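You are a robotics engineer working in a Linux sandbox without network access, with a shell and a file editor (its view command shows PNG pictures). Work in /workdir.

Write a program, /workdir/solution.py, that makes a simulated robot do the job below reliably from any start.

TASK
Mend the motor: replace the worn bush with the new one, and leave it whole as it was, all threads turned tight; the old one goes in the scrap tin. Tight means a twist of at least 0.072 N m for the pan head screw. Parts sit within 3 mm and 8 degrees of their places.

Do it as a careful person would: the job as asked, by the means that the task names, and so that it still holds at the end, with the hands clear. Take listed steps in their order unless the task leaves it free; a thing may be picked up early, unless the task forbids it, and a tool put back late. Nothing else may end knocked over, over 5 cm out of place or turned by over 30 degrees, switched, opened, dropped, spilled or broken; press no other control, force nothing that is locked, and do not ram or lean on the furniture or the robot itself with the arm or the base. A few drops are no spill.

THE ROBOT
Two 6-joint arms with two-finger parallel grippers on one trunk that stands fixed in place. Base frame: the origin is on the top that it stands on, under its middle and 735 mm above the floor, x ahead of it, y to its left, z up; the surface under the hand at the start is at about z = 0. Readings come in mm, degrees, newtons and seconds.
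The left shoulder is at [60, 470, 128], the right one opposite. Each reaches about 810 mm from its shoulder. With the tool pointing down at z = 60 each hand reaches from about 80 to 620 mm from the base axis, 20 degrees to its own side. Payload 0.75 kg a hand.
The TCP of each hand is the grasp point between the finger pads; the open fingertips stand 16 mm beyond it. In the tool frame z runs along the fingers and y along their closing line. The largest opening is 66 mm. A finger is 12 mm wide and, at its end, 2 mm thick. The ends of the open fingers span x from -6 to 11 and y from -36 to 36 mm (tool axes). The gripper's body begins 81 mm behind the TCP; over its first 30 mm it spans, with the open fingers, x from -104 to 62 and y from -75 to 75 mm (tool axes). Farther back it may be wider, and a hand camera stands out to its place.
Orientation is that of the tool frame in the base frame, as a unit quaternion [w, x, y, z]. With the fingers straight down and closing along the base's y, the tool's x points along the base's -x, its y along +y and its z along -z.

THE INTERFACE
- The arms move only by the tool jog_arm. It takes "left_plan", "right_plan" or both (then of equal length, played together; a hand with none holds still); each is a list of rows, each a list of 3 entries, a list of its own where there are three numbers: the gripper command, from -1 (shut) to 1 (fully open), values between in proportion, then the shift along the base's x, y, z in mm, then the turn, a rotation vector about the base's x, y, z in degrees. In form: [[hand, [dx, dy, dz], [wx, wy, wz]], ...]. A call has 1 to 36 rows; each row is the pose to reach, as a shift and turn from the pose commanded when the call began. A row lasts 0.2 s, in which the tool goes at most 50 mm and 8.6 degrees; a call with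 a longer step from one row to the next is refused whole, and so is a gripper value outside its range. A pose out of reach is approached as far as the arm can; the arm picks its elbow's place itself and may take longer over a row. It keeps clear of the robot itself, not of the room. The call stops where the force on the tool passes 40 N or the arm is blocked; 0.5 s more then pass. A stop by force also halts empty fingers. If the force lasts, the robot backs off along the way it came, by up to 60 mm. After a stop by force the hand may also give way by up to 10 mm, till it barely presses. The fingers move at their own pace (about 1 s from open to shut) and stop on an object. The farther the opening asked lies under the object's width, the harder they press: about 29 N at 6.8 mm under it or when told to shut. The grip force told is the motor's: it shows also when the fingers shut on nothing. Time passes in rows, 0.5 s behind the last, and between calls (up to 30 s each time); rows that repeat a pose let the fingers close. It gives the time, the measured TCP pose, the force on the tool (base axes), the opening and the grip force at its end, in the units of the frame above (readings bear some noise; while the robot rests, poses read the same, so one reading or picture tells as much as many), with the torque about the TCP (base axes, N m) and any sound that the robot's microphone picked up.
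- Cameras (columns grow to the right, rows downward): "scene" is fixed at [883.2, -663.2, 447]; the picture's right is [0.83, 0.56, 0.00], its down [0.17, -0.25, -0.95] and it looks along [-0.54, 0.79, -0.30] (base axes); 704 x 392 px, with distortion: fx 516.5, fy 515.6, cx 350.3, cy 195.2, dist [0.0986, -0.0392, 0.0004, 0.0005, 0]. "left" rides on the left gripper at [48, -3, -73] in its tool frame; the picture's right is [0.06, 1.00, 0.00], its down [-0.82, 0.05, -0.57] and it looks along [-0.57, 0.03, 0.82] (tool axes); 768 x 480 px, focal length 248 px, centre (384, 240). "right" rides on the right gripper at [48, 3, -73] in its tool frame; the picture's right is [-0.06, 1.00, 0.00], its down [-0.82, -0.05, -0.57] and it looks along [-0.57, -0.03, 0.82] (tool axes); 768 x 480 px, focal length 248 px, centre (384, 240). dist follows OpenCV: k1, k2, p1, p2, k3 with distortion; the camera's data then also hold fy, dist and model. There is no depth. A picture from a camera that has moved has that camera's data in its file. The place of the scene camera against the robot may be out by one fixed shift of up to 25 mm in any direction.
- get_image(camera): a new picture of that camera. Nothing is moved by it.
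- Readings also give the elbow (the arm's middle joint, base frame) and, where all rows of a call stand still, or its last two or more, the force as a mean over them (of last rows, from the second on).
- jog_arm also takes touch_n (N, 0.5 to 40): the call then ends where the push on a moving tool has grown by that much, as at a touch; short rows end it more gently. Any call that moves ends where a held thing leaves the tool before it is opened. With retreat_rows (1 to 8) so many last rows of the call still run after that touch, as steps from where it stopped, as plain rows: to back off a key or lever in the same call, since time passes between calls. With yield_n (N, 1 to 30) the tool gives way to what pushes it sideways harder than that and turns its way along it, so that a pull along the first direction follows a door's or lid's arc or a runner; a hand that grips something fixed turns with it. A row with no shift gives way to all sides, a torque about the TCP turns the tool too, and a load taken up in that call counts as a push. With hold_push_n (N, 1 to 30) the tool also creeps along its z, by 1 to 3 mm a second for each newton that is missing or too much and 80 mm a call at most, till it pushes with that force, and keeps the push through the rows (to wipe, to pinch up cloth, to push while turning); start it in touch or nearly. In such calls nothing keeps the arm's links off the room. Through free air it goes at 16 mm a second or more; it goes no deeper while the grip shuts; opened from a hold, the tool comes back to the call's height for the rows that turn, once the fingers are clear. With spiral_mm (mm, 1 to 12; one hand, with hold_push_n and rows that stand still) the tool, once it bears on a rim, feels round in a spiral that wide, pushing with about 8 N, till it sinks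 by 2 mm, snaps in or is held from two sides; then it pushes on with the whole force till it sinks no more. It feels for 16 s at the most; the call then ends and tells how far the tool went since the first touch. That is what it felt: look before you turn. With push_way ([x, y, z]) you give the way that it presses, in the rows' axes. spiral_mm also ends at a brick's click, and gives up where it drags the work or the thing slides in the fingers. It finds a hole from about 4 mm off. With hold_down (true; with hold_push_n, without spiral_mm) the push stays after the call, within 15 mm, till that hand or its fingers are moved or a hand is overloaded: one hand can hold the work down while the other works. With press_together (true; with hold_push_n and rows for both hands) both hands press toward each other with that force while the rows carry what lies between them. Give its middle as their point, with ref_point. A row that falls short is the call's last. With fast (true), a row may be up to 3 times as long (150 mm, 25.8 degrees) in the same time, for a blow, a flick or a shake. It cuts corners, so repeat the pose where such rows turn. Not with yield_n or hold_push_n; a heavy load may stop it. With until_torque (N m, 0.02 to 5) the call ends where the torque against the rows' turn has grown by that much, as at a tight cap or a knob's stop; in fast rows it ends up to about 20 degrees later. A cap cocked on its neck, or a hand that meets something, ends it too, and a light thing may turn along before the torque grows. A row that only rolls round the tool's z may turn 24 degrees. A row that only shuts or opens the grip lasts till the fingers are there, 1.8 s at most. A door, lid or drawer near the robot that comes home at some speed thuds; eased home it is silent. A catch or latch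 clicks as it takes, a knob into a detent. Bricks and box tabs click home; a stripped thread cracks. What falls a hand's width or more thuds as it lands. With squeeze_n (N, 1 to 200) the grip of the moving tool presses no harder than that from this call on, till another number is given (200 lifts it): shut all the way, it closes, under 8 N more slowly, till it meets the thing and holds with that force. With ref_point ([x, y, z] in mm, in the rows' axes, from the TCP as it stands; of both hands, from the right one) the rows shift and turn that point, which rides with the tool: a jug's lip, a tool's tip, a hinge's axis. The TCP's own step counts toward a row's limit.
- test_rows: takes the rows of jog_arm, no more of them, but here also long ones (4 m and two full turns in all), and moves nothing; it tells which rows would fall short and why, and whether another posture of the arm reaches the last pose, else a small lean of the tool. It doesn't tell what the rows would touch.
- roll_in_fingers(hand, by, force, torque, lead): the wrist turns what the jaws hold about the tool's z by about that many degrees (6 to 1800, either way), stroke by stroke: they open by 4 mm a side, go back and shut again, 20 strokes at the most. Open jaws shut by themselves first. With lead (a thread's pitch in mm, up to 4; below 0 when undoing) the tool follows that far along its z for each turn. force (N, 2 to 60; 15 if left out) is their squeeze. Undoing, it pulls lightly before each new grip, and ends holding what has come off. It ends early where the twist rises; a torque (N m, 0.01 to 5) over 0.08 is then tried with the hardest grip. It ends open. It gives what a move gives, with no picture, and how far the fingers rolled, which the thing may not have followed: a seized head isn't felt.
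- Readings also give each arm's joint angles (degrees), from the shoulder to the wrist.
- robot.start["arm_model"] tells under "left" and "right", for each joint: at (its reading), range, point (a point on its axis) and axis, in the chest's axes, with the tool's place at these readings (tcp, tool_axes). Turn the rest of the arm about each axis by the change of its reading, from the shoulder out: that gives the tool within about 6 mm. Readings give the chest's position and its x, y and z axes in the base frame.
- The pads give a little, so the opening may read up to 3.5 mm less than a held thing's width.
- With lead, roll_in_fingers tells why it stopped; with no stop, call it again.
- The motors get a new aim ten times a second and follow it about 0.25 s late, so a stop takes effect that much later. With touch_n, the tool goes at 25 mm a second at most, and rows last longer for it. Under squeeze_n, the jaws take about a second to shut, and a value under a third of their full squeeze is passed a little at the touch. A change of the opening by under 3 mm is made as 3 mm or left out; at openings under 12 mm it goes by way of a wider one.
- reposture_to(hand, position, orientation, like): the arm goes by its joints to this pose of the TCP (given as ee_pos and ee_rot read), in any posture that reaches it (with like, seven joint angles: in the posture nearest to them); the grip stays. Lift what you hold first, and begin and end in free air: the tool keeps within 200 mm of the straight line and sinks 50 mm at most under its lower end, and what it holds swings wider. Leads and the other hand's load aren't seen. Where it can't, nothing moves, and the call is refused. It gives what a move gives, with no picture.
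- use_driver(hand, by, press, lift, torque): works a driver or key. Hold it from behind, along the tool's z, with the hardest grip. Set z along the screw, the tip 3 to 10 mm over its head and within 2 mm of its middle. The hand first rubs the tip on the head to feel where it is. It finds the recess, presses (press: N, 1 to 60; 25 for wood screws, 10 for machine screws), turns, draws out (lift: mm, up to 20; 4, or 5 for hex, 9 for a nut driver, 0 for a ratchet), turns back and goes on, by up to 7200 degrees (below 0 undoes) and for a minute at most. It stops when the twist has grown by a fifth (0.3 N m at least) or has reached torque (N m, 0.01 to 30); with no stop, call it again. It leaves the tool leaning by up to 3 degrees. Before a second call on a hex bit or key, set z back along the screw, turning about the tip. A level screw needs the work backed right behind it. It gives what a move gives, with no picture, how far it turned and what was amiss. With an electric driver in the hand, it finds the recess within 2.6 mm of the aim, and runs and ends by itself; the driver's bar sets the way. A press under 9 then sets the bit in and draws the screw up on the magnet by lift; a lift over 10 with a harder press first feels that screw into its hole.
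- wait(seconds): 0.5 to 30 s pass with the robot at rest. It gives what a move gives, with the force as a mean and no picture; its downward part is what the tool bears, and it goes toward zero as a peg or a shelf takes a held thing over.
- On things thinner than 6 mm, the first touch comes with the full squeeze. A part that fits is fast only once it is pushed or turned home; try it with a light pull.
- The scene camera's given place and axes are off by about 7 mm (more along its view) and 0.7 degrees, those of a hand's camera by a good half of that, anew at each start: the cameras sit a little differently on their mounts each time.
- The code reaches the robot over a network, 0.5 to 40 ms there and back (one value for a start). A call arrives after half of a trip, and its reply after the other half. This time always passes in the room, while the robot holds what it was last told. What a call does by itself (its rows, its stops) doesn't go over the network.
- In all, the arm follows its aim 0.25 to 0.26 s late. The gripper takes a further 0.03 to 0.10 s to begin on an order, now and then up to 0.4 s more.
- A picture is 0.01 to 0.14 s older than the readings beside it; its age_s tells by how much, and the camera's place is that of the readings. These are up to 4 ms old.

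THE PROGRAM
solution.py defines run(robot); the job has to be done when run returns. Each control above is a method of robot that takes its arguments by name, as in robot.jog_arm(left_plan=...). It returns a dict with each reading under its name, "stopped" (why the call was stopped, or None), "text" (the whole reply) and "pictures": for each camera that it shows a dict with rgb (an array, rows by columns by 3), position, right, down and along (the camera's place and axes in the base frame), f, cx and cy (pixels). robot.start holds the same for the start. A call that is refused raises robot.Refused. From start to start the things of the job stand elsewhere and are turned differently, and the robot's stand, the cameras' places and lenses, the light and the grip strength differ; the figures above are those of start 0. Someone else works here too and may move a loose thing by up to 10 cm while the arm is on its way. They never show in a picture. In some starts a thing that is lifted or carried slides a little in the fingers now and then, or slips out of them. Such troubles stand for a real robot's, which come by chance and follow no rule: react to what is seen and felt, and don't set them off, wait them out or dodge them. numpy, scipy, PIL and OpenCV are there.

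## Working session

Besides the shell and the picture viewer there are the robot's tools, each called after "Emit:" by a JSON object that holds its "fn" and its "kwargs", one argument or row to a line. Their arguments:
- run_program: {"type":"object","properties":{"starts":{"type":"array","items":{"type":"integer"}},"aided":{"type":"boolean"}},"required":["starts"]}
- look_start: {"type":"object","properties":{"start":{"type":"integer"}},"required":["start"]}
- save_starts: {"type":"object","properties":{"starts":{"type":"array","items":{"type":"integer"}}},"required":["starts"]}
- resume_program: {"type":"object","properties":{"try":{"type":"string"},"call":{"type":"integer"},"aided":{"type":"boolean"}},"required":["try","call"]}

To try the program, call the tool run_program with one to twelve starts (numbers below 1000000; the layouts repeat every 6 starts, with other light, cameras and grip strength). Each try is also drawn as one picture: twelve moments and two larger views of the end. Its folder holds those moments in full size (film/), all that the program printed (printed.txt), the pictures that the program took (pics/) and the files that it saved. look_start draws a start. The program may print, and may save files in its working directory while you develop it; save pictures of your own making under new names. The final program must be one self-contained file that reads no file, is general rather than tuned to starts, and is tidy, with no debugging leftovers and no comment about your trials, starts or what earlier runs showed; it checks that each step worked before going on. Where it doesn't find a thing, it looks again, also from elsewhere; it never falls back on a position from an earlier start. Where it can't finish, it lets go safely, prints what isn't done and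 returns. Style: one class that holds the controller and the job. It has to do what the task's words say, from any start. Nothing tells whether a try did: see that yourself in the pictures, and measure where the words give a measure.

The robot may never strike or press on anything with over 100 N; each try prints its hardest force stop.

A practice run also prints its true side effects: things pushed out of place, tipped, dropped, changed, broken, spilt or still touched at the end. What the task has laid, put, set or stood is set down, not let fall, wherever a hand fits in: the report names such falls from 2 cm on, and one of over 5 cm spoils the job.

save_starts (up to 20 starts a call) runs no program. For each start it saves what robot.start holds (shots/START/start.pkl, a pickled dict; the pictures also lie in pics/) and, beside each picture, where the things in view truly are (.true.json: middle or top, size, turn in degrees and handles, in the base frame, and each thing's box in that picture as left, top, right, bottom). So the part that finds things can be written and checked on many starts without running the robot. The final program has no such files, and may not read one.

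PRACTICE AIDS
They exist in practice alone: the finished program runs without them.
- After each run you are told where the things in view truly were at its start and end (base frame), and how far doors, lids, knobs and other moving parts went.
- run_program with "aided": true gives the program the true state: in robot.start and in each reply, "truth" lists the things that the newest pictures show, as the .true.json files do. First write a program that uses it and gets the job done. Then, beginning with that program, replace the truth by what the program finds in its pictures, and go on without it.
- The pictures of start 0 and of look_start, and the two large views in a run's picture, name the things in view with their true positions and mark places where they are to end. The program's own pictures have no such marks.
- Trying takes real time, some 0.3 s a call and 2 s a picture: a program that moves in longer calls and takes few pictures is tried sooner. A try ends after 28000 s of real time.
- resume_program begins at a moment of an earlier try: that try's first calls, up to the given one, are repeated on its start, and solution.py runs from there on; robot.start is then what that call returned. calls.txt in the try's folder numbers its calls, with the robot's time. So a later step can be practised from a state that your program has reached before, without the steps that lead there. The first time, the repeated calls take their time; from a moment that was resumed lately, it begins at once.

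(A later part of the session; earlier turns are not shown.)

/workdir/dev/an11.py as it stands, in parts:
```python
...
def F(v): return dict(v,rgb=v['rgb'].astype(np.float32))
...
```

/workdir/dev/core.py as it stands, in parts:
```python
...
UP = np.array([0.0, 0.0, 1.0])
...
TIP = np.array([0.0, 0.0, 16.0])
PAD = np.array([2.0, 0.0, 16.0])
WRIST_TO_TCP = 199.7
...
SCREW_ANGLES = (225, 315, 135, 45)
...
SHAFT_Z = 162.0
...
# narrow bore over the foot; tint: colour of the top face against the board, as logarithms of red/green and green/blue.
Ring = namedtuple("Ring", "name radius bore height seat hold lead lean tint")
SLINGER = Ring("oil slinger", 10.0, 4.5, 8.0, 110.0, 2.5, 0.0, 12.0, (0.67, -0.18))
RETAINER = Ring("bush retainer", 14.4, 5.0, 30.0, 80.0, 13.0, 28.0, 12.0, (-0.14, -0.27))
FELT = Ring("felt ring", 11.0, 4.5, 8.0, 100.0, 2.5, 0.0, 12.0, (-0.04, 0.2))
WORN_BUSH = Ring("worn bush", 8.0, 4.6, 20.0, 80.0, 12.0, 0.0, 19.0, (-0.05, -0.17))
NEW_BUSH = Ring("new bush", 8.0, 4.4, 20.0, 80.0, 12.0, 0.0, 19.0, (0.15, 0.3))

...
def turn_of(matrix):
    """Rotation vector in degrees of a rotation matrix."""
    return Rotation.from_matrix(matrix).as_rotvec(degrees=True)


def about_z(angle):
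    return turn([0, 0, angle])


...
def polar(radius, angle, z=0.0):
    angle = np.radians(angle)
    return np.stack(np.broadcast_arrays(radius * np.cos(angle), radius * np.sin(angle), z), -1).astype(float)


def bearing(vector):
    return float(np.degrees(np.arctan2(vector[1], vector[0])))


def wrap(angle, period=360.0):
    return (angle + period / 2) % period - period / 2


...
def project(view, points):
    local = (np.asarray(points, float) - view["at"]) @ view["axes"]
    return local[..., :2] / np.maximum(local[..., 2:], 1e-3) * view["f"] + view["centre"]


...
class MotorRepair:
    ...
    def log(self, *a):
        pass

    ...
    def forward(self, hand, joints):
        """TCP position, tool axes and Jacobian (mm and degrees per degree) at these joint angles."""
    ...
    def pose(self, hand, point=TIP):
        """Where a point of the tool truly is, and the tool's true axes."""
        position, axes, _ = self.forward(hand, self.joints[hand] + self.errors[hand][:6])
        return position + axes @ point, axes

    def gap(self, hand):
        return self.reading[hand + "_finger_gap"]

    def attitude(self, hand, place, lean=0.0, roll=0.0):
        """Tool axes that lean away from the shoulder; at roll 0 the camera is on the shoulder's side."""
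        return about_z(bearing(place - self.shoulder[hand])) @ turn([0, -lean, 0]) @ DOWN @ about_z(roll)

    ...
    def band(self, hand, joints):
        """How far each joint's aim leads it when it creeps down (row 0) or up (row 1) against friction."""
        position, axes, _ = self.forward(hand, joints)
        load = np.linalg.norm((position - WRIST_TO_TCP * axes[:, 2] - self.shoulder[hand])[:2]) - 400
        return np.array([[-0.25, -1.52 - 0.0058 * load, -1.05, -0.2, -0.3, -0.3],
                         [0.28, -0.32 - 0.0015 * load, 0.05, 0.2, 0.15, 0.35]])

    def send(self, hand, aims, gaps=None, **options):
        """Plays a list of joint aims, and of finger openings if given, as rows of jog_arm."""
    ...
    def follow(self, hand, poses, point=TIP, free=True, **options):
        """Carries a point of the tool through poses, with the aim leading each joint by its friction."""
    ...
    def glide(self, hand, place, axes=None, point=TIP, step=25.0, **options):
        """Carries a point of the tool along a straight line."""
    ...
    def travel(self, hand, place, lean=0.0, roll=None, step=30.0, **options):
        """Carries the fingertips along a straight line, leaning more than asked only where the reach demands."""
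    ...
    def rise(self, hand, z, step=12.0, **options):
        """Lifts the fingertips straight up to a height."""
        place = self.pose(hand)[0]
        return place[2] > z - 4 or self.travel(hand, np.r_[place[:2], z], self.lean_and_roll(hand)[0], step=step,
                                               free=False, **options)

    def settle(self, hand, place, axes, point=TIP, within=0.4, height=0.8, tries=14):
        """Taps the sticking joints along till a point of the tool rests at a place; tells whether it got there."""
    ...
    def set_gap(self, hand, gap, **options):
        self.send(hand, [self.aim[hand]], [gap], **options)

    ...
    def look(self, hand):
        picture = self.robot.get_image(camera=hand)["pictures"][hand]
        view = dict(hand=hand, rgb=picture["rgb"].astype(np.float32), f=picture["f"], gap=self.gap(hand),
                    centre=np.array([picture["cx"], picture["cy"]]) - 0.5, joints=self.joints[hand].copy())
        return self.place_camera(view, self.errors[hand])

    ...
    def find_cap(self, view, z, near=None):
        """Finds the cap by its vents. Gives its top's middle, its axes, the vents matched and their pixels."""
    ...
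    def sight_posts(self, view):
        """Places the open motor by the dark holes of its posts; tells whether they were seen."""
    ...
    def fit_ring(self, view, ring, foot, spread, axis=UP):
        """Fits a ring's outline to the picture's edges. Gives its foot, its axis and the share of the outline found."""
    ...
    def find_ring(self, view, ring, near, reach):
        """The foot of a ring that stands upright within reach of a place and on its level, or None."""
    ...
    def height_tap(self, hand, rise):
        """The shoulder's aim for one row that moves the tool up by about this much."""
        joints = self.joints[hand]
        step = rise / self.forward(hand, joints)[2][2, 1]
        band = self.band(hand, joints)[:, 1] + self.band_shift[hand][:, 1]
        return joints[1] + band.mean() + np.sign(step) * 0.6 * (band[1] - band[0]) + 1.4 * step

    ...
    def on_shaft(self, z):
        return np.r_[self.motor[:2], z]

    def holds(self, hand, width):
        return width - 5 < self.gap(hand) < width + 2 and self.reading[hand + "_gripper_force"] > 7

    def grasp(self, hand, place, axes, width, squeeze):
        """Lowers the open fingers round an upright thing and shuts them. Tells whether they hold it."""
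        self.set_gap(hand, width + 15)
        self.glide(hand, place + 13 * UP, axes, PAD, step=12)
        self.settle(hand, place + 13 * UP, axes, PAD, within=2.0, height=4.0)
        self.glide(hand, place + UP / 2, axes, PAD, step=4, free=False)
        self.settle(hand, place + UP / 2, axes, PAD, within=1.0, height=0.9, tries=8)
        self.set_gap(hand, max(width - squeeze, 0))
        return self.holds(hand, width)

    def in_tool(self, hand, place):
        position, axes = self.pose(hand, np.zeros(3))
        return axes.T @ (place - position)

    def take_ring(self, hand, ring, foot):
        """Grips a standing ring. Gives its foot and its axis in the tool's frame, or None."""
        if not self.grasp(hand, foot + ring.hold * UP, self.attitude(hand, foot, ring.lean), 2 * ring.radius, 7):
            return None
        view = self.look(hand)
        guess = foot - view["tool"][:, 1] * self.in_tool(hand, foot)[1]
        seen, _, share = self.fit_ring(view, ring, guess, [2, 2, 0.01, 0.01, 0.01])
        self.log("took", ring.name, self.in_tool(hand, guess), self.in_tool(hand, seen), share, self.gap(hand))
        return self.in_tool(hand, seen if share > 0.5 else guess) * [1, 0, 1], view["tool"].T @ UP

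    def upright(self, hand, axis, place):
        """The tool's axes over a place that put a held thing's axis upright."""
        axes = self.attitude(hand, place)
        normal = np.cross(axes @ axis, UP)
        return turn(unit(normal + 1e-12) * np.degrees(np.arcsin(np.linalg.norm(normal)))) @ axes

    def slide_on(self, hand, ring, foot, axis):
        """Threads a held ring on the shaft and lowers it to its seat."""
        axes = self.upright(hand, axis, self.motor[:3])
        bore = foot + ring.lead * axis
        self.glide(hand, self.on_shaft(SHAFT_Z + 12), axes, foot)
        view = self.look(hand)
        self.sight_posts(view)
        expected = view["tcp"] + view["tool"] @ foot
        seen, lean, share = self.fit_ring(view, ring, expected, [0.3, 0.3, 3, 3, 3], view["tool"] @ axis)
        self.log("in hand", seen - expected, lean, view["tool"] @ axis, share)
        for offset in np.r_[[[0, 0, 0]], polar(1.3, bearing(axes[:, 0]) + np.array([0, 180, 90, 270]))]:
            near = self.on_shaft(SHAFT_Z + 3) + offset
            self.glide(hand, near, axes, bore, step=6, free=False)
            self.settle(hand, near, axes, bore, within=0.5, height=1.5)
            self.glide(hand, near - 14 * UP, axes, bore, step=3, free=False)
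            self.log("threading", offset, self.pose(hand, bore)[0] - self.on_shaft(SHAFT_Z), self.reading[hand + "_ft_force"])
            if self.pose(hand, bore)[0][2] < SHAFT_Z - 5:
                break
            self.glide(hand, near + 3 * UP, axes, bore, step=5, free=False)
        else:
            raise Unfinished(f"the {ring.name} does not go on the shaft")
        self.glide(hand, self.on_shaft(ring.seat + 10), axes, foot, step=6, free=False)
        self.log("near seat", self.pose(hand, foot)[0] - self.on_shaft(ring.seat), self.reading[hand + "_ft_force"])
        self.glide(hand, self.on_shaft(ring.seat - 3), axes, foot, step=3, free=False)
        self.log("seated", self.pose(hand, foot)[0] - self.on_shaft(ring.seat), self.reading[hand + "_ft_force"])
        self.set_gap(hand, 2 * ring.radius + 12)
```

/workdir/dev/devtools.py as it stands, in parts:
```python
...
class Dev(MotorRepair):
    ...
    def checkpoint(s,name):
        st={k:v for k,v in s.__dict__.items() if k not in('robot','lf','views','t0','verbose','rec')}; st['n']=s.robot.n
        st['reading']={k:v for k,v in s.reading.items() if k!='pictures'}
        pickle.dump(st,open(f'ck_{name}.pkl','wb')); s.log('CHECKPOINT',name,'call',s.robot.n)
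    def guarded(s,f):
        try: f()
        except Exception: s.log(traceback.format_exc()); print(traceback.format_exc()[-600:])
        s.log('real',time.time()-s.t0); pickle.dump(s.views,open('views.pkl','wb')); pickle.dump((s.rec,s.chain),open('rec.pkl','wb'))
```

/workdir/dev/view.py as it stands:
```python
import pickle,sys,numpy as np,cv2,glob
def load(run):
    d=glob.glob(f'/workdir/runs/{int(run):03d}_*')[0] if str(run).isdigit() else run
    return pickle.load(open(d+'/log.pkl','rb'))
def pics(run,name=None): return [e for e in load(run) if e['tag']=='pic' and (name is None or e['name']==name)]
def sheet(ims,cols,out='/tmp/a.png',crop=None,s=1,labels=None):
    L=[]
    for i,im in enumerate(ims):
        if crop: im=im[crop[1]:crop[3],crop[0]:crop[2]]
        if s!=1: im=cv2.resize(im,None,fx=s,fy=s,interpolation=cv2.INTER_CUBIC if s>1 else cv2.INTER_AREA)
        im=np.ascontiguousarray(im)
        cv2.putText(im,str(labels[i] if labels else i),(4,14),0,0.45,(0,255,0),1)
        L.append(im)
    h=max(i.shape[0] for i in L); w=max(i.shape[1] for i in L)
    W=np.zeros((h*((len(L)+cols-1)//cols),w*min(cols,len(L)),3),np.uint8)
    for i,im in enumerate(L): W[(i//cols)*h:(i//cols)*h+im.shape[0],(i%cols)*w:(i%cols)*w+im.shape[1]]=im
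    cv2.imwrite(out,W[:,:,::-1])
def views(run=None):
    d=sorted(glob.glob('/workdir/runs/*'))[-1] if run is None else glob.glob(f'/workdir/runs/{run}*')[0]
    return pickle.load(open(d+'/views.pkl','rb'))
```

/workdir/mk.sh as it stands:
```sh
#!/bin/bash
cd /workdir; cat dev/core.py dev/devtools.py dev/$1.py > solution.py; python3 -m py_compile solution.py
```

View /tmp/a.png

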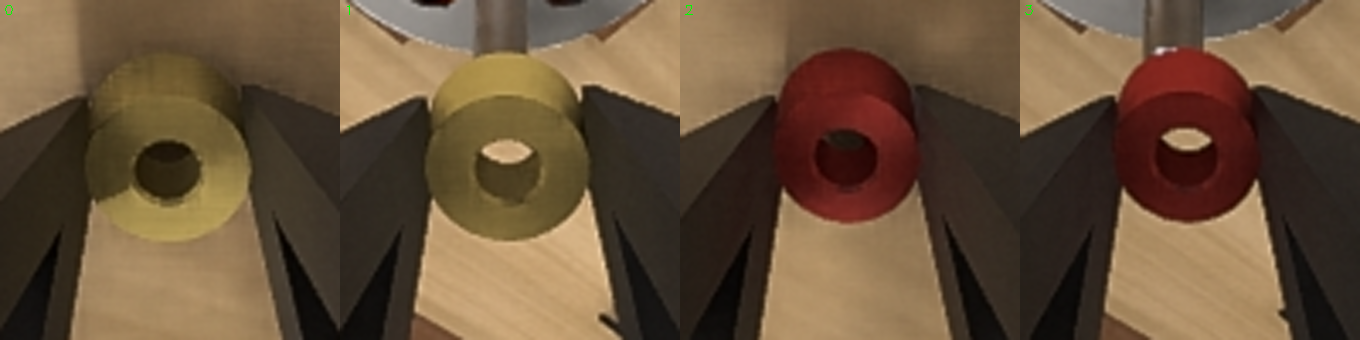

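```bash
cd /workdir
python3 - <<'E'
s=open('dev/core.py').read()
s=s.replace('"name radius bore height seat hold lead lean tint"','"name radius bore height seat hold lead lean squeeze tint"')
s=s.replace("2.5, 0.0, 12.0, (0.67","2.5, 0.0, 12.0, 5.0, (0.67").replace("28.0, 12.0, (-0.14","28.0, 12.0, 200.0, (-0.14").replace("2.5, 0.0, 12.0, (-0.04","2.5, 0.0, 12.0, 5.0, (-0.04").replace("19.0, (-0.05","19.0, 200.0, (-0.05").replace("19.0, (0.15","19.0, 200.0, (0.15")
s=s.replace('self.set_gap(hand, max(width - squeeze, 0))','self.set_gap(hand, 0, squeeze_n=squeeze)')
s=s.replace('2 * ring.radius, 7):','2 * ring.radius, ring.squeeze):')
s=s.replace('self.reading[hand + "_gripper_force"] > 7\n','self.reading[hand + "_gripper_force"] > 2\n')
s=s.replace('share, self.gap(hand))','share, self.gap(hand), self.reading[hand + "_gripper_force"])')
open('dev/core.py','w').write(s)
E
cat > dev/exp16.py <<'E'

def run(robot):
    s=Dev(robot,'/workdir/runs/029_start0/ck_held_bush.pkl'); s.guarded(lambda: go(s))
def T(s,*n):
    return [(t['name'][-8:],t['centre'],t['tilt']) for t in s.robot.truth if any(k in t['name'] for k in n) and 'centre' in t]
def go(s):
    h='right'
    for ring,park in ((WORN_BUSH,None),(FELT,[340,-310,12]),(RETAINER,[345,-250,12]),(SLINGER,[350,-190,12])):
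        if park is None: foot,axis=np.array([6.75,0,28.56]),s.pose(h)[1].T@UP
        else:
            park=np.array(park,float)
            s.travel(h,park+175*UP,ring.lean,0); s.set_gap(h,2*ring.radius+25)
            s.travel(h,park+(ring.height+25)*UP,ring.lean,0)
            f=s.find_ring(s.look(h),ring,park,20)
            foot,axis=s.take_ring(h,ring,f)
            ax=s.pose(h)[1]
            s.glide(h,np.r_[f[:2],176],ax,foot,step=15)
        s.slide_on(h,ring,foot,axis)
        s.rise(h,180); v=s.look(h); s.sight_posts(v); s.log(T(s,ring.name[-6:],'customer'))
    s.checkpoint('stacked')
    park=np.array([450,-270,53.]); lean=15
    s.travel(h,park+140*UP,lean,0); s.set_gap(h,55); s.travel(h,park+60*UP,lean,0)
    c,R,_,_=s.find_cap(s.look(h),53,park); s.log('cap',c,turn_of(R))
    s.log(s.grasp(h,np.r_[c[:2],56.5],s.attitude(h,c,lean),33,200),s.gap(h))
    s.glide(h,s.pose(h)[0]+160*UP,step=15)
    s.checkpoint('capheld')
    put_cap(s,h)
def cap_in_hand(s,h):
    v=s.look(h); tip=s.pose(h)[0]
    c,R,p,_=s.find_cap(v,tip[2]-3,tip); s.log('cap in hand',s.in_tool(h,c),turn_of(R),len(p))
    return s.in_tool(h,c), v['tool'].T@R
def put_cap(s,h):
    top,R=cap_in_hand(s,h)
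    def goal(R):
        nominal=s.attitude(h,s.motor[:3],15)@R
        yaw=bearing(nominal[:,0]); return about_z(yaw+wrap(s.motor[3]-yaw,90))@R.T
    ax=goal(R)
    s.glide(h,s.on_shaft(213),ax,top,step=20)
    s.settle(h,s.on_shaft(213),ax,top,within=2,height=4)
    s.glide(h,s.on_shaft(135),ax,top,step=8)
    top,R=cap_in_hand(s,h); ax=goal(R)
    s.settle(h,s.on_shaft(130),ax,top,within=.5,height=2); s.look(h); s.log(T(s,'head','cap','customer'))
    s.checkpoint('capnear')
    s.glide(h,s.on_shaft(112),ax,top,step=2,free=False); s.log('cap down',s.pose(h,top)[0]-s.motor[:3],s.reading[h+'_ft_force'])
    s.look(h); s.log(T(s,'head','cap','customer'))
    s.set_gap(h,50); s.rise(h,175); s.look(h); s.log(T(s,'head','cap','customer')); s.checkpoint('capon')
E
./mk.sh exp16
```

```text
(no output)
```

Emit:
{"fn": "resume_program", "kwargs": {
  "try": "029_start0",
  "call": 429,
  "aided": true
}}

```text
start 0: the program ran to its end; ended at 1082 s after 187 calls; force stops 0; side effects: none; picture: runs/030_start0/film.png
truly, at the start (base frame, mm): new bush middle [480.0, 100.0, 22.0], turned 90.0 degrees; vented end cap middle [430.0, -50.0, 104.0], turned 90.0 degrees; pan head screw middle [405.0, -75.0, 110.0], turned 90.0 degrees; pan head screw middle [455.0, -75.0, 110.0], turned 90.0 degrees; pan head screw middle [455.0, -25.0, 110.0], turned 90.0 degrees; scrap tin top [390.0, 250.0, 16.0], turned 90.0 degrees; motor leaflet middle [170.0, -113.0, 133.0], turned 88.0 degrees; customer motor middle [415.0, -50.0, 87.0], turned 90.0 degrees; motor service board middle [460.0, -50.0, 19.0], turned 90.0 degrees; scrap tin middle [390.0, 250.0, 23.0], turned 90.0 degrees; service screwdriver middle [560.0, 240.0, 27.0], turned -90.0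 degrees
truly, at the end (base frame, mm): new bush middle [480.0, 100.0, 22.0], turned 90.0 degrees; oil slinger middle [431.0, -50.0, 115.0], turned 92.0 degrees; vented end cap middle [431.0, -50.0, 104.0], turned 90.0 degrees; bush retainer middle [431.0, -50.0, 96.0], turned 90.0 degrees; pan head screw middle [405.0, -29.0, 118.0], turned -113.0 degrees; pan head screw middle [405.0, -76.0, 115.0], turned -55.0 degrees; pan head screw middle [456.0, -76.0, 115.0], turned -105.0 degrees; pan head screw middle [456.0, -29.0, 118.0], turned 42.0 degrees; worn bush middle [431.0, -50.0, 90.0], turned 94.0 degrees; scrap tin top [390.0, 250.0, 16.0], turned 90.0 degrees; customer motor middle [416.0, -50.0, 87.0], turned 89.0 degrees; motor service board middle [460.0, -50.0, 19.0], turned 90.0 degrees; scrap tin middle [390.0, 250.0, 23.0], turned 90.0 degrees; motor leaflet middle [168.0, -111.0, 133.0], turned 88.0 degrees; service screwdriver middle [560.0, 240.0, 27.0], turned -90.0 degrees
```

```bash
cd /workdir; ./L 400 | grep -v -e settled -e "] posts" -e "] ring" | cut -c1-290; python3 - <<'E'
import sys; sys.path.insert(0,'dev')
from view import *
V=views(); print(len(V)); sheet([V[i]['rgb'] for i in (-4,-3,-2,-1)],2,crop=(224,10,544,280),s=2)
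E
```

```text
[431 879s] in hand [ 0.08 -0.03  0.1 ] [-0.01 -0.01  1.  ] [-0.01  0.    1.  ] 0.85
[435 884s] threading [0. 0. 0.] [ 0.51  0.5  -9.39] [3.7, 4.4, 1.1]
[436 886s] near seat [0.27 0.25 8.98] [1.4, 1.1, 1.6]
[437 888s] seated [ 0.82  1.17 -0.5 ] [0.7, 0.1, 8.5]
[440 891s] [('orn bush', [431.0, -50.0, 90.0], 0), ('er motor', [416.0, -50.0, 87.0], 0)]
[449 901s] took felt ring [ 1.7  -0.   17.75] [ 1.66 -0.28 17.76] 0.82 20.6 4.6
[452 906s] in hand [-0.06  0.07  0.65] [ 0.   -0.07  1.  ] [ 0. -0.  1.] 0.93
[464 918s] threading [0. 0. 0.] [ 0.9   0.95 -7.09] [0.9, 1.1, 7.1]
[465 921s] near seat [0.91 1.23 8.48] [1.4, -1.3, 1.7]
[466 922s] seated [0.92 1.22 1.48] [5.8, 4.9, 1.2]
[469 925s] [('elt ring', [431.0, -50.0, 104.0], 0), ('er motor', [416.0, -50.0, 87.0], 0)]
[478 934s] took bush retainer [ 4.57 -0.   28.25] [ 4.64 -0.13 28.23] 0.84 28.0 29.4
[481 939s] in hand [-0.01 -0.14  0.25] [ 0.01 -0.    1.  ] [0.01 0.   1.  ] 0.91
[485 945s] threading [0. 0. 0.] [-0.04  0.89 -1.38] [3.9, 3.0, 5.3]
[490 950s] threading [-0.85 -0.98  0.  ] [ 0.31 -1.07 -4.29] [2.7, 4.0, 1.5]
[507 966s] threading [0.85 0.98 0.  ] [ 1.78  0.8  -0.52] [3.1, 3.2, 4.2]
[520 978s] threading [ 0.98 -0.85  0.  ] [ 1.24 -0.1  -1.6 ] [1.4, 4.3, 5.8]
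[525 984s] threading [-0.98  0.85  0.  ] [-0.59 -0.03 -7.02] [4.4, 4.3, 1.9]
[526 986s] near seat [-0.26  0.23 10.17] [0.6, -0.5, 1.4]
[527 987s] seated [-0.07 -0.09  1.73] [-1.2, -0.6, 11.1]
[530 990s] [('retainer', [431.0, -51.0, 96.0], 0), ('er motor', [416.0, -50.0, 87.0], 0)]
[543 1003s] took oil slinger [ 2.48  0.   18.59] [ 2.49 -0.01 18.59] 0.8 18.0 4.7
[546 1008s] in hand [ 0.15 -0.    0.34] [-0.03 -0.    1.  ] [0.   0.01 1.  ] 0.84
[550 1012s] threading [0. 0. 0.] [ 1.92  1.8  -4.34] [3.2, 2.5, 3.9]
[567 1028s] threading [-0.85 -0.98  0.  ] [ 0.37  0.88 -1.64] [-0.2, -0.5, 5.1]
[575 1036s] threading [0.85 0.98 0.  ] [ 2.31  3.71 -3.59] [-0.9, -1.8, 7.1]
[587 1048s] threading [ 0.98 -0.85  0.  ] [ 1.44  1.   -7.04] [2.5, 3.2, 10.5]
[588 1050s] STOP stopped in row 6 (right hand): the held thing left the tool; the commanded pose is now the measured one
[589 1051s] near seat [ 0.94  0.39 10.86] [0.5, 0.2, 0.2]
[590 1053s] seated [0.9  0.33 1.88] [0.9, 0.9, 7.0]
[593 1056s] [(' slinger', [431.0, -50.0, 115.0], 0), ('er motor', [416.0, -50.0, 87.0], 0)]
[593 1056s] CHECKPOINT stacked call 593
[597 1060s] cap [ 450.43 -269.81   52.44] [  0.18  -0.03 -21.86]
[602 1066s] True 29.3
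[603 1069s] CHECKPOINT capheld call 603
[604 1069s] cap in hand [ 3.23 -0.14 19.14] [ -0.28  -0.16 -22.29] 13
[607 1074s] cap in hand [ 3.35 -0.07 19.25] [-0.33 -0.17  0.18] 26
[611 1077s] [(' end cap', [431.0, -50.0, 118.0], 1), ('ad screw', [406.0, -23.0, 124.0], 1), ('ad screw', [406.0, -74.0, 124.0], 1), ('ad screw', [458.0, -76.0, 124.0], 1), ('ad screw', [457.0, -23.0, 124.0], 1), ('er motor', [416.0, -50.0, 87.0], 0)]
[611 1077s] CHECKPOINT capnear call 611
[612 1080s] cap down [-0.27 -0.85  0.47] [4.5, 5.3, 0.9]
[613 1080s] [(' end cap', [431.0, -51.0, 104.0], 0), ('ad screw', [406.0, -29.0, 118.0], 45), ('ad screw', [405.0, -76.0, 115.0], 0), ('ad screw', [456.0, -76.0, 115.0], 0), ('ad screw', [456.0, -29.0, 118.0], 43), ('er motor', [416.0, -50.0, 87.0], 0)]
[616 1082s] [(' end cap', [431.0, -50.0, 104.0], 0), ('ad screw', [405.0, -29.0, 118.0], 56), ('ad screw', [405.0, -76.0, 115.0], 0), ('ad screw', [456.0, -76.0, 115.0], 0), ('ad screw', [456.0, -29.0, 118.0], 59), ('er motor', [416.0, -50.0, 87.0], 0)]
[616 1082s] CHECKPOINT capon call 616
[616 1082s] real 129.53
20
```

View /tmp/a.png

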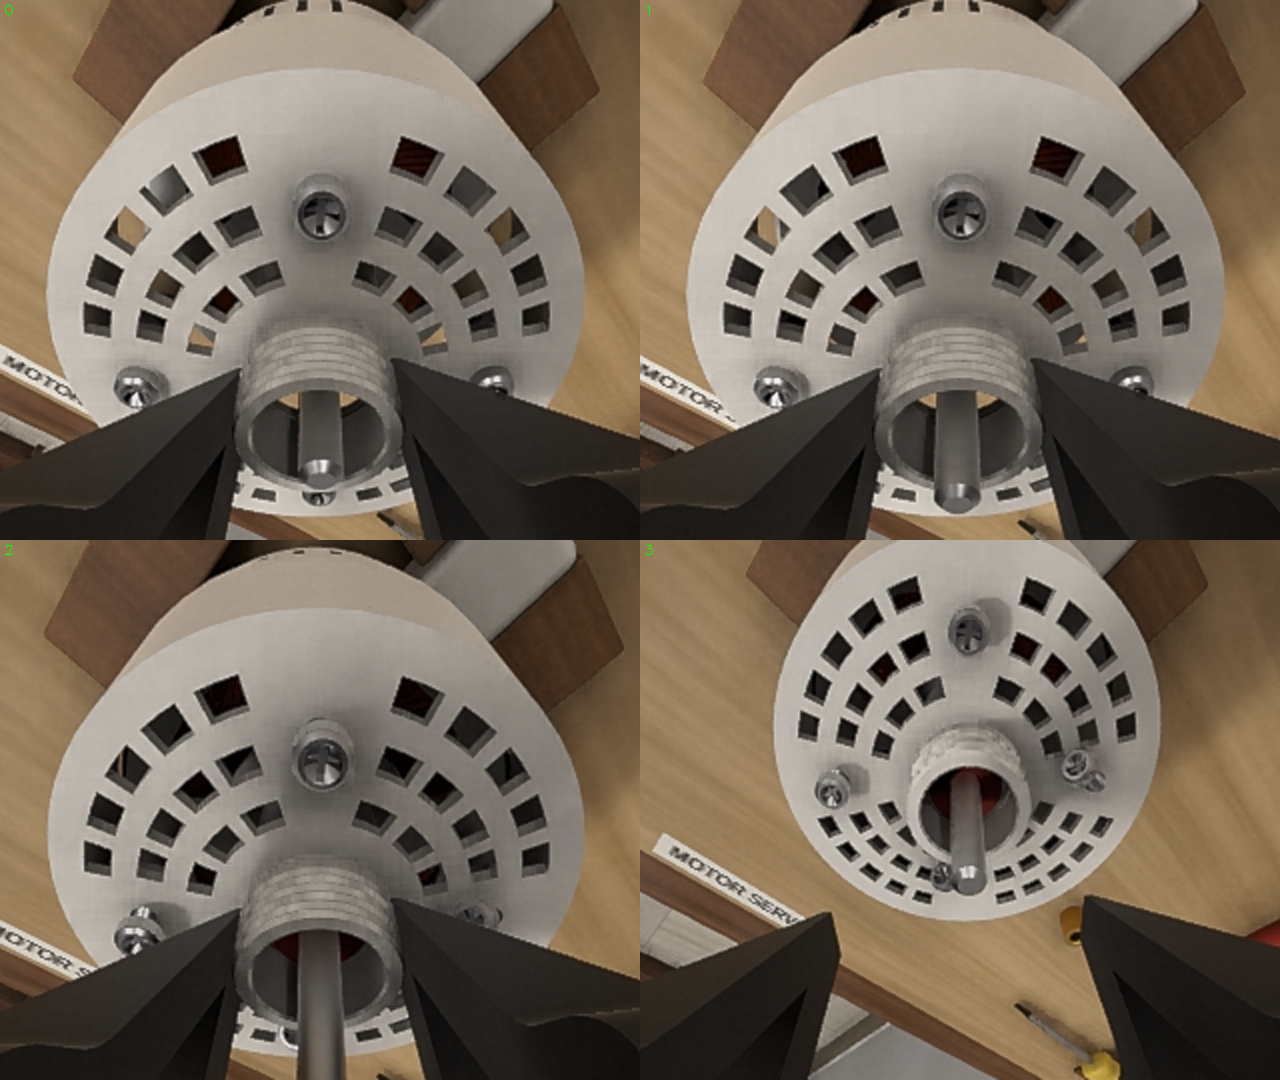

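```bash
cd /workdir
cat > dev/exp17.py <<'E'

def run(robot):
    s=Dev(robot,'/workdir/runs/030_start0/ck_stacked.pkl'); s.guarded(lambda: go(s))
def go(s):
    h='right'; P=s.shoulder[h]*[1,1,0]+polar(560,36,165); D={}
    s.travel(h,P+20*UP,19,0)
    ax=s.attitude(h,P,19)
    def mid(): return s.joints[h]+(s.band(h,s.joints[h])+s.band_shift[h]).mean(0)
    for k in range(11):
      for m in 'ABCD':
        s.glide(h,P+8*UP,ax,step=6,free=False); s.glide(h,P,ax,step=4,free=False); s.send(h,[mid()]); p0=s.pose(h)[0]
        q=s.joints[h]; b=s.band(h,q)+s.band_shift[h]; d=5/s.forward(h,q)[2][2,1]*-1
        e=s.aim[h].copy(); e[1]=q[1]+b[1,1]+d
        if m=='A': s.glide(h,p0-5*UP,s.pose(h)[1],step=2.5,free=False)
        if m=='B': s.send(h,[e])
        if m=='C': s.send(h,list(np.linspace(s.aim[h],e,5)[1:]))
        if m=='D':
            t=s.aim[h].copy(); t[1]=s.height_tap(h,-5); e[1]=s.aim[h][1]+d; s.send(h,[t,e])
        D.setdefault(m,[]).append(about_z(-36)@(s.pose(h)[0]-p0))
    for m in D: s.log(m,np.mean(D[m],0),np.std(D[m],0),np.abs(D[m]).max(0))
E
./mk.sh exp17
```

```text
(no output)
```

Emit:
{"fn": "resume_program", "kwargs": {
  "try": "030_start0",
  "call": 593,
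  "aided": true
}}

```text
start 0: the program ran to its end; ended at 1227 s after 177 calls; force stops 0; side effects: none; picture: runs/031_start0/film.png
truly, at the start (base frame, mm): new bush middle [480.0, 100.0, 22.0], turned 90.0 degrees; vented end cap middle [430.0, -50.0, 104.0], turned 90.0 degrees; pan head screw middle [405.0, -75.0, 110.0], turned 90.0 degrees; pan head screw middle [455.0, -75.0, 110.0], turned 90.0 degrees; pan head screw middle [455.0, -25.0, 110.0], turned 90.0 degrees; scrap tin top [390.0, 250.0, 16.0], turned 90.0 degrees; motor leaflet middle [170.0, -113.0, 133.0], turned 88.0 degrees; customer motor middle [415.0, -50.0, 87.0], turned 90.0 degrees; motor service board middle [460.0, -50.0, 19.0], turned 90.0 degrees; scrap tin middle [390.0, 250.0, 23.0], turned 90.0 degrees; service screwdriver middle [560.0, 240.0, 27.0], turned -90.0 degrees
truly, at the end (base frame, mm): new bush middle [480.0, 100.0, 22.0], turned 90.0 degrees; oil slinger middle [431.0, -50.0, 115.0], turned 92.0 degrees; vented end cap middle [453.0, -273.0, 42.0], turned 68.0 degrees; bush retainer middle [431.0, -50.0, 96.0], turned 90.0 degrees; pan head screw middle [440.0, -239.0, 48.0], turned -143.0 degrees; pan head screw middle [421.0, -286.0, 48.0], turned -72.0 degrees; pan head screw middle [488.0, -258.0, 48.0], turned 44.0 degrees; worn bush middle [431.0, -50.0, 90.0], turned 94.0 degrees; scrap tin top [390.0, 250.0, 16.0], turned 90.0 degrees; customer motor middle [416.0, -50.0, 87.0], turned 89.0 degrees; motor service board middle [460.0, -50.0, 19.0], turned 90.0 degrees; scrap tin middle [390.0, 250.0, 23.0], turned 90.0 degrees; service screwdriver middle [560.0, 240.0, 27.0], turned -90.0 degrees; motor leaflet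 middle [168.0, -111.0, 133.0], turned 88.0 degrees
```

```bash
cd /workdir; ./L 200 | tail -5
```

```text
[770 1227s] A [-0.51  0.08 -7.78] [0.27 0.34 1.83] [ 0.83  0.83 10.28]
[770 1227s] B [ 0.25 -0.05 -2.97] [0.71 0.22 1.47] [1.35 0.5  5.27]
[770 1227s] C [ 0.36  0.06 -4.23] [0.71 0.25 1.54] [1.4  0.37 6.2 ]
[770 1227s] D [-0.65  0.13 -3.29] [0.71 0.5  1.01] [1.98 1.19 4.79]
[770 1227s] real 58.9
```

```bash
cd /workdir
python3 - <<'E'
s=open('dev/core.py').read()
s=s.replace("PAD = np.array([2.0, 0.0, 16.0])","PAD = np.array([3.0, 0.0, 16.0])")
s=s.replace("2.5, 0.0, 12.0, 5.0, (0.67","2.8, 0.0, 18.0, 2.0, (0.67").replace("28.0, 12.0, 200.0","28.0, 18.0, 200.0").replace("2.5, 0.0, 12.0, 5.0, (-0.04","2.8, 0.0, 18.0, 2.5, (-0.04").replace("19.0, 200.0","18.0, 200.0")
s=s.replace('self.reading[hand + "_gripper_force"] > 2\n','self.reading[hand + "_gripper_force"] > 1\n')
a=s.index("    def slide_on(")
s=s[:a]+'''    def stir(self, hand, place, axes, point, radius):
        """Carries a point of the tool once round a place and back to it."""
        circle = place + polar(radius, np.arange(0, 361, 45))
        return self.follow(hand, [(way, axes) for way in [*circle, place]], point, free=False)

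    def thread(self, hand, axes, bore, offset=np.zeros(3)):
        """Feels the bore of a held ring over the shaft's tip; tells whether it went on."""
        tip = self.on_shaft(SHAFT_Z) + offset
        self.glide(hand, tip + 4 * UP, axes, bore, step=5, free=False)
        self.settle(hand, tip + 3 * UP, axes, bore, within=0.5, height=1.5, tries=10)
        self.glide(hand, tip - 8 * UP, axes, bore, step=2.5, free=False)
        for radius in (0.8, 1.2, 1.6, 2.0, None):
            depth = SHAFT_Z - self.pose(hand, bore)[0][2]
            self.log("threading", radius, self.pose(hand, bore)[0] - self.on_shaft(SHAFT_Z), self.reading[hand + "_ft_force"], self.gap(hand))
            if depth > 5 or radius is None:
                return depth > 5
            self.stir(hand, tip - 9 * UP, axes, bore, radius)
'''
open('dev/core.py','w').write(s)
E
cat > dev/exp18.py <<'E'

def run(robot):
    s=Dev(robot,'/workdir/runs/029_start0/ck_held_bush.pkl'); s.guarded(lambda: go(s))
def T(s,*n):
    return [(t['name'][-8:],t['centre'],t['tilt']) for t in s.robot.truth if any(k in t['name'] for k in n) and 'centre' in t]
def go(s):
    h='right'; rng=np.random.default_rng(0)
    for ring,park in ((WORN_BUSH,None),(FELT,[340,-310,12]),(RETAINER,[345,-250,12]),(SLINGER,[350,-190,12])):
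        if park is None: foot,axis=np.array([6.75,0,28.56]),s.pose(h)[1].T@UP
        else:
            park=np.array(park,float)
            s.travel(h,park+175*UP,ring.lean,0); s.set_gap(h,2*ring.radius+25)
            s.travel(h,park+(ring.height+25)*UP,ring.lean,0)
            f=s.find_ring(s.look(h),ring,park,20)
            foot,axis=s.take_ring(h,ring,f)
            ax=s.pose(h)[1]
            s.glide(h,np.r_[f[:2],176],ax,foot,step=15)
        axes=s.upright(h,axis,s.motor[:3]); bore=foot+ring.lead*axis
        for k,r in enumerate([1.2] if park is None else [0,0,0.7,0.7,1.2,1.2,0]):
            s.glide(h,s.on_shaft(SHAFT_Z+12),axes,foot,step=8)
            v=s.look(h); s.sight_posts(v)
            e=v['tcp']+v['tool']@foot
            seen,lean,share=s.fit_ring(v,ring,e,[.5,.5,3,3,3],v['tool']@axis); s.log('in hand',seen-e,lean,share,T(s,ring.name[-6:]))
            off=polar(r,rng.uniform(0,360)); s.log('OFF',ring.name,off)
            ok=s.thread(h,axes,bore,off)
        s.glide(h,s.on_shaft(ring.seat+10),axes,foot,step=6,free=False)
        s.glide(h,s.on_shaft(ring.seat-3),axes,foot,step=3,free=False)
        s.log("seated", s.pose(h,foot)[0]-s.on_shaft(ring.seat), s.reading[h+"_ft_force"])
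        s.set_gap(h,2*ring.radius+12)
        s.rise(h,180); v=s.look(h); s.log(T(s,ring.name[-6:],'customer'))
E
./mk.sh exp18
```

```text
(no output)
```

Emit:
{"fn": "resume_program", "kwargs": {
  "try": "029_start0",
  "call": 429,
  "aided": true
}}

```text
start 0: the program ran to its end; ended at 1203 s after 269 calls; force stops 0; side effects: none; picture: runs/032_start0/film.png
truly, at the start (base frame, mm): new bush middle [480.0, 100.0, 22.0], turned 90.0 degrees; vented end cap middle [430.0, -50.0, 104.0], turned 90.0 degrees; pan head screw middle [405.0, -75.0, 110.0], turned 90.0 degrees; pan head screw middle [455.0, -75.0, 110.0], turned 90.0 degrees; pan head screw middle [455.0, -25.0, 110.0], turned 90.0 degrees; scrap tin top [390.0, 250.0, 16.0], turned 90.0 degrees; motor leaflet middle [170.0, -113.0, 133.0], turned 88.0 degrees; customer motor middle [415.0, -50.0, 87.0], turned 90.0 degrees; motor service board middle [460.0, -50.0, 19.0], turned 90.0 degrees; scrap tin middle [390.0, 250.0, 23.0], turned 90.0 degrees; service screwdriver middle [560.0, 240.0, 27.0], turned -90.0 degrees
truly, at the end (base frame, mm): new bush middle [480.0, 100.0, 22.0], turned 90.0 degrees; oil slinger middle [432.0, -48.0, 162.0], turned 80.0 degrees; vented end cap middle [453.0, -273.0, 42.0], turned 68.0 degrees; bush retainer middle [431.0, -50.0, 96.0], turned 91.0 degrees; pan head screw middle [440.0, -239.0, 48.0], turned -143.0 degrees; pan head screw middle [421.0, -286.0, 48.0], turned -72.0 degrees; pan head screw middle [488.0, -258.0, 48.0], turned 44.0 degrees; worn bush middle [431.0, -50.0, 90.0], turned 94.0 degrees; scrap tin top [390.0, 250.0, 16.0], turned 90.0 degrees; customer motor middle [416.0, -50.0, 87.0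], turned 90.0 degrees; motor service board middle [460.0, -50.0, 19.0], turned 90.0 degrees; scrap tin middle [390.0, 250.0, 23.0], turned 90.0 degrees; motor leaflet middle [168.0, -111.0, 133.0], turned 88.0 degrees; service screwdriver middle [560.0, 240.0, 27.0], turned -90.0 degrees
```

```bash
cd /workdir; ./L 400 | grep -v -e settled -e "] posts" -e "] ring" | sed -e 's/^\[[0-9]* [0-9]*s\] //' -e 's/  */ /g' -e 's/threading/th/' | cut -c1-110; python3 - <<'E'
import sys; sys.path.insert(0,'dev')
from view import *
V=views(); print(len(V)); sheet([v['rgb'] for v in V[-9:]],5,crop=(334,135,434,265),s=2.6)
E
```

```text
in hand [ 0.16 0.07 -0.1 ] [-0. -0.01 1. ] 0.85 [('orn bush', [432.0, -53.0, 184.0], 0)]
OFF worn bush [-0.78 -0.91 0. ]
th 0.8 [ 0.2 0.63 -6.68] [0.6, 0.6, 2.0] 14.8
seated [ 1.06 1.03 -0.65] [-1.6, -1.6, 7.7]
[('orn bush', [431.0, -50.0, 90.0], 0), ('er motor', [416.0, -50.0, 87.0], 0)]
took felt ring [ 4.4 0. 19.04] [ 4.14 -0.22 19.12] 0.8 21.4 1.7
in hand [-0.09 -0.05 0.56] [-0. -0.05 1. ] 0.98 [('elt ring', [428.0, -50.0, 176.0], 2)]
OFF felt ring [-0. 0. 0.]
th 0.8 [ 1.18 0.62 -2.59] [4.7, 4.9, 3.2] 21.4
th 1.2 [ 0.78 0.54 -6.82] [3.1, 4.9, 0.1] 21.4
in hand [-1.75 -1.93 2.01] [0.1 0.1 0.99] 0.93 [('elt ring', [432.0, -51.0, 181.0], 10)]
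OFF felt ring [0. 0. 0.]
th 0.8 [-0.55 0.04 -7.09] [4.3, 5.0, 1.6] 21.4
in hand [-0.03 -0.1 0.34] [-0.02 -0.03 1. ] 0.98 [('elt ring', [431.0, -50.0, 177.0], 1)]
OFF felt ring [0.7 0.07 0. ]
th 0.8 [ 0.14 0.89 -3.68] [3.9, 3.8, 3.2] 21.4
th 1.2 [ 0.72 0.74 -8.1 ] [3.1, 6.4, 0.7] 20.0
in hand [-0.23 -0.03 -1.2 ] [ 0.04 -0. 1. ] 0.89 [('elt ring', [431.0, -51.0, 181.0], 4)]
OFF felt ring [ 0.27 -0.65 0. ]
th 0.8 [-0.02 0.25 -6.99] [2.2, 4.0, 2.3] 19.8
in hand [-0.34 -0.07 -0.97] [ 0.03 -0.03 1. ] 0.89 [('elt ring', [432.0, -51.0, 177.0], 3)]
OFF felt ring [ 1.02 -0.63 0. ]
th 0.8 [-0.12 0.01 -2.82] [4.1, 5.7, 2.1] 19.8
th 1.2 [ -0.34 -0.52 -10.69] [6.0, 8.0, -0.1] 19.8
in hand [-0.2 -0.05 -0.87] [ 0.02 -0.02 1. ] 0.87 [('elt ring', [432.0, -50.0, 176.0], 3)]
OFF felt ring [-0.94 -0.75 0. ]
th 0.8 [-0.45 -0.59 -0.43] [4.6, 4.1, 3.3] 19.8
th 1.2 [ -0.53 -1. -10.59] [6.3, 6.9, 0.7] 19.8
in hand [-0.13 0.05 -0.99] [ 0.03 -0.03 1. ] 0.91 [('elt ring', [430.0, -51.0, 174.0], 3)]
OFF felt ring [-0. -0. 0.]
th 0.8 [-0.04 -0.11 -2.81] [4.8, 6.2, 1.8] 19.8
th 1.2 [ 0.04 -0.35 -7.58] [4.3, 5.3, 1.0] 19.8
seated [ 0.42 -0.04 0.65] [-2.5, 0.5, 7.9]
[('elt ring', [431.0, -50.0, 104.0], 0), ('er motor', [416.0, -50.0, 87.0], 0)]
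took bush retainer [ 6.9 -0. 28.9] [ 7.02 -0.05 28.86] 0.87 28.1 29.6
in hand [ 0.11 0.19 -0.24] [ 0.01 -0. 1. ] 0.91 [('retainer', [428.0, -50.0, 187.0], 1)]
OFF bush retainer [-0. -0. 0.]
th 0.8 [-0.78 -0.43 -5.96] [3.8, 4.8, 1.2] 28.1
in hand [ 0.02 0.11 -0.15] [0.01 0.01 1. ] 0.89 [('retainer', [431.0, -52.0, 184.0], 1)]
OFF bush retainer [ 0. -0. 0.]
th 0.8 [ 0.73 0.88 -1.63] [0.2, 0.5, 7.8] 28.0
th 1.2 [ 0.11 -0.75 -9.27] [3.8, 3.7, 0.5] 28.0
in hand [ 0.08 0.15 -0.21] [-0. 0. 1.] 0.84 [('retainer', [431.0, -51.0, 186.0], 0)]
OFF bush retainer [ 0.28 -0.64 0. ]
th 0.8 [ 0.26 -0.74 -4.47] [1.1, 1.8, 1.6] 28.0
th 1.2 [-0.79 -0.42 -6.45] [3.3, 4.2, 0.2] 28.0
in hand [ 0.12 0.17 -0.25] [0. 0. 1.] 0.85 [('retainer', [430.0, -49.0, 188.0], 0)]
OFF bush retainer [0.7 0.01 0. ]
th 0.8 [ 2.02 0.88 -0.93] [-0.7, -3.1, 9.7] 28.0
th 1.2 [ 0.62 -0.68 -7.56] [4.5, 3.3, -0.2] 28.0
in hand [ 0.12 0.15 -0.22] [0. 0. 1.] 0.82 [('retainer', [430.0, -50.0, 186.0], 0)]
OFF bush retainer [ 0.75 -0.94 0. ]
th 0.8 [ 1.97 -0.74 -0.78] [4.5, 4.5, 2.4] 28.0
th 1.2 [ 0.5 -0.16 -5.75] [3.6, 5.9, 0.0] 28.0
in hand [ 0.06 0.05 -0.09] [-0. 0. 1.] 0.82 [('retainer', [430.0, -48.0, 188.0], 0)]
OFF bush retainer [1.17 0.25 0. ]
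th 0.8 [ 1.97 1.2 -0.33] [0.8, 0.7, 6.6] 28.0
th 1.2 [ 0.83 0.7 -1.52] [1.7, 2.8, 2.7] 28.0
th 1.6 [ 1.55 0.94 -1.23] [2.3, 0.4, 1.5] 28.0
th 2.0 [ 0.95 0.23 -1.94] [3.9, 1.9, 2.3] 28.0
th None [ 0.64 0.76 -11.45] [3.9, 1.6, -0.8] 28.0
in hand [ 0.12 0.11 -0.13] [0. 0. 1.] 0.84 [('retainer', [429.0, -49.0, 184.0], 0)]
OFF bush retainer [-0. -0. 0.]
th 0.8 [ 0.44 1.07 -1.43] [1.6, 0.7, 7.1] 28.0
th 1.2 [-0.05 -1.03 -8.26] [1.7, 2.2, -0.5] 28.0
seated [0.63 0.21 1.48] [-4.8, -3.7, 11.4]
[('retainer', [431.0, -50.0, 96.0], 0), ('er motor', [416.0, -50.0, 87.0], 0)]
took oil slinger [ 3.76 -0. 18.52] [ 3.05 -0.12 18.74] 0.85 18.0 4.4
in hand [0.11 0.01 0.32] [-0.01 -0.04 1. ] 0.84 [(' slinger', [428.0, -50.0, 174.0], 1)]
OFF oil slinger [0. 0. 0.]
th 0.8 [-0.27 -0.36 -4.84] [5.2, 4.5, 1.5] 18.2
th 1.2 [ 0.18 -0.5 -9.81] [4.0, 5.1, -1.1] 19.3
in hand [0.36 0.35 0.2 ] [ 0.01 -0.01 1. ] 0.95 [(' slinger', [432.0, -49.0, 175.0], 1)]
OFF oil slinger [ 0. -0. 0.]
th 0.8 [ 0.98 -0.84 -1.88] [4.5, 3.7, 3.4] 19.1
th 1.2 [ 0.49 -0.12 -7.88] [5.5, 4.4, -1.1] 19.0
in hand [0.21 0.14 2.85] [0.01 0.01 1. ] 0.93 [(' slinger', [431.0, -50.0, 178.0], 2)]
OFF oil slinger [-0.68 -0.18 0. ]
th 0.8 [-0.75 0.14 -4.43] [5.0, 5.8, 1.2] 19.0
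th 1.2 [ -0.15 -0.59 -10.25] [6.3, 5.7, -0.9] 19.0
in hand [1.9 2.04 0.56] [-0. 0. 1.] 0.96 [(' slinger', [430.0, -49.0, 178.0], 2)]
OFF oil slinger [-0.22 0.67 0. ]
th 0.8 [-0.93 -0.44 -6.6 ] [3.9, 4.9, 1.3] 19.0
in hand [1.1 1.04 1.8 ] [-0.01 -0.01 1. ] 0.93 [(' slinger', [431.0, -49.0, 178.0], 1)]
OFF oil slinger [-1.06 0.56 0. ]
th 0.8 [ -1.61 -0.53 -10.64] [3.5, 2.4, 2.9] 19.0
in hand [ 0.76 0.27 -2.52] [-0.1 -0.07 0.99] 0.58 [(' slinger', [433.0, -50.0, 176.0], 1)]
OFF oil slinger [1.18 0.21 0. ]
th 0.8 [ 0.26 0.68 -2.82] [3.9, 2.7, 3.3] 19.0
th 1.2 [ 0.77 1.26 -8.57] [4.4, 7.1, -0.2] 19.0
in hand [ 0.09 -0.12 1.37] [-0.05 -0.04 1. ] 0.53 [(' slinger', [430.0, -49.0, 183.0], 23)]
OFF oil slinger [0. 0. 0.]
th 0.8 [-1.01 1.78 -4.4 ] [5.8, 5.1, 1.0] 19.0
th 1.2 [ 0.92 0.74 -7.46] [2.3, 4.7, 0.9] 19.0
STOP stopped in row 6 (right hand): the held thing left the tool; the commanded pose is now the measured one
STOP stopped in row 4 (right hand): the held thing left the tool; the commanded pose is now the measured one
seated [0.05 0.68 0.72] [-0.1, 0.6, -1.3]
[(' slinger', [432.0, -48.0, 162.0], 37), ('er motor', [416.0, -50.0, 87.0], 0)]
real 250.89
32
```

```bash
cd /workdir
cat > dev/an12.py <<'E'
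import sys; sys.path.insert(0,'/workdir/dev')
from an11 import *
V=views('030'); ims=[]
for i,z in ((-6,53),(-3,129),(-1,115)):
    v=F(V[i]); c,R,p,_=m.find_cap(v,z,v['tcp']); print(c,turn_of(R),len(p))
    for a in SCREW_ANGLES:
        P=c+R@polar(36,a); px=project(v,P+2*UP).round().astype(int); h=20; S=8
        im=cv2.resize(v['rgb'][px[1]-h:px[1]+h,px[0]-h:px[0]+h].astype(np.uint8),None,fx=S,fy=S,interpolation=cv2.INTER_CUBIC)
        for q in project(v,P+polar(4.7,np.arange(0,360,30))): cv2.circle(im,tuple(((q-px+h+.5)*S-.5).round().astype(int).tolist()),1,(0,255,0),-1)
        ims.append(im)
sheet(ims,4)
E
cd dev; python3 an12.py
```

```text
[ 450.43 -269.81   52.44] [  0.18  -0.03 -21.86] 43
[427.56 -46.87 129.27] [-0.53  0.07  0.03] 27
[427.2  -46.45 115.27] [0.22 0.07 0.03] 42
```

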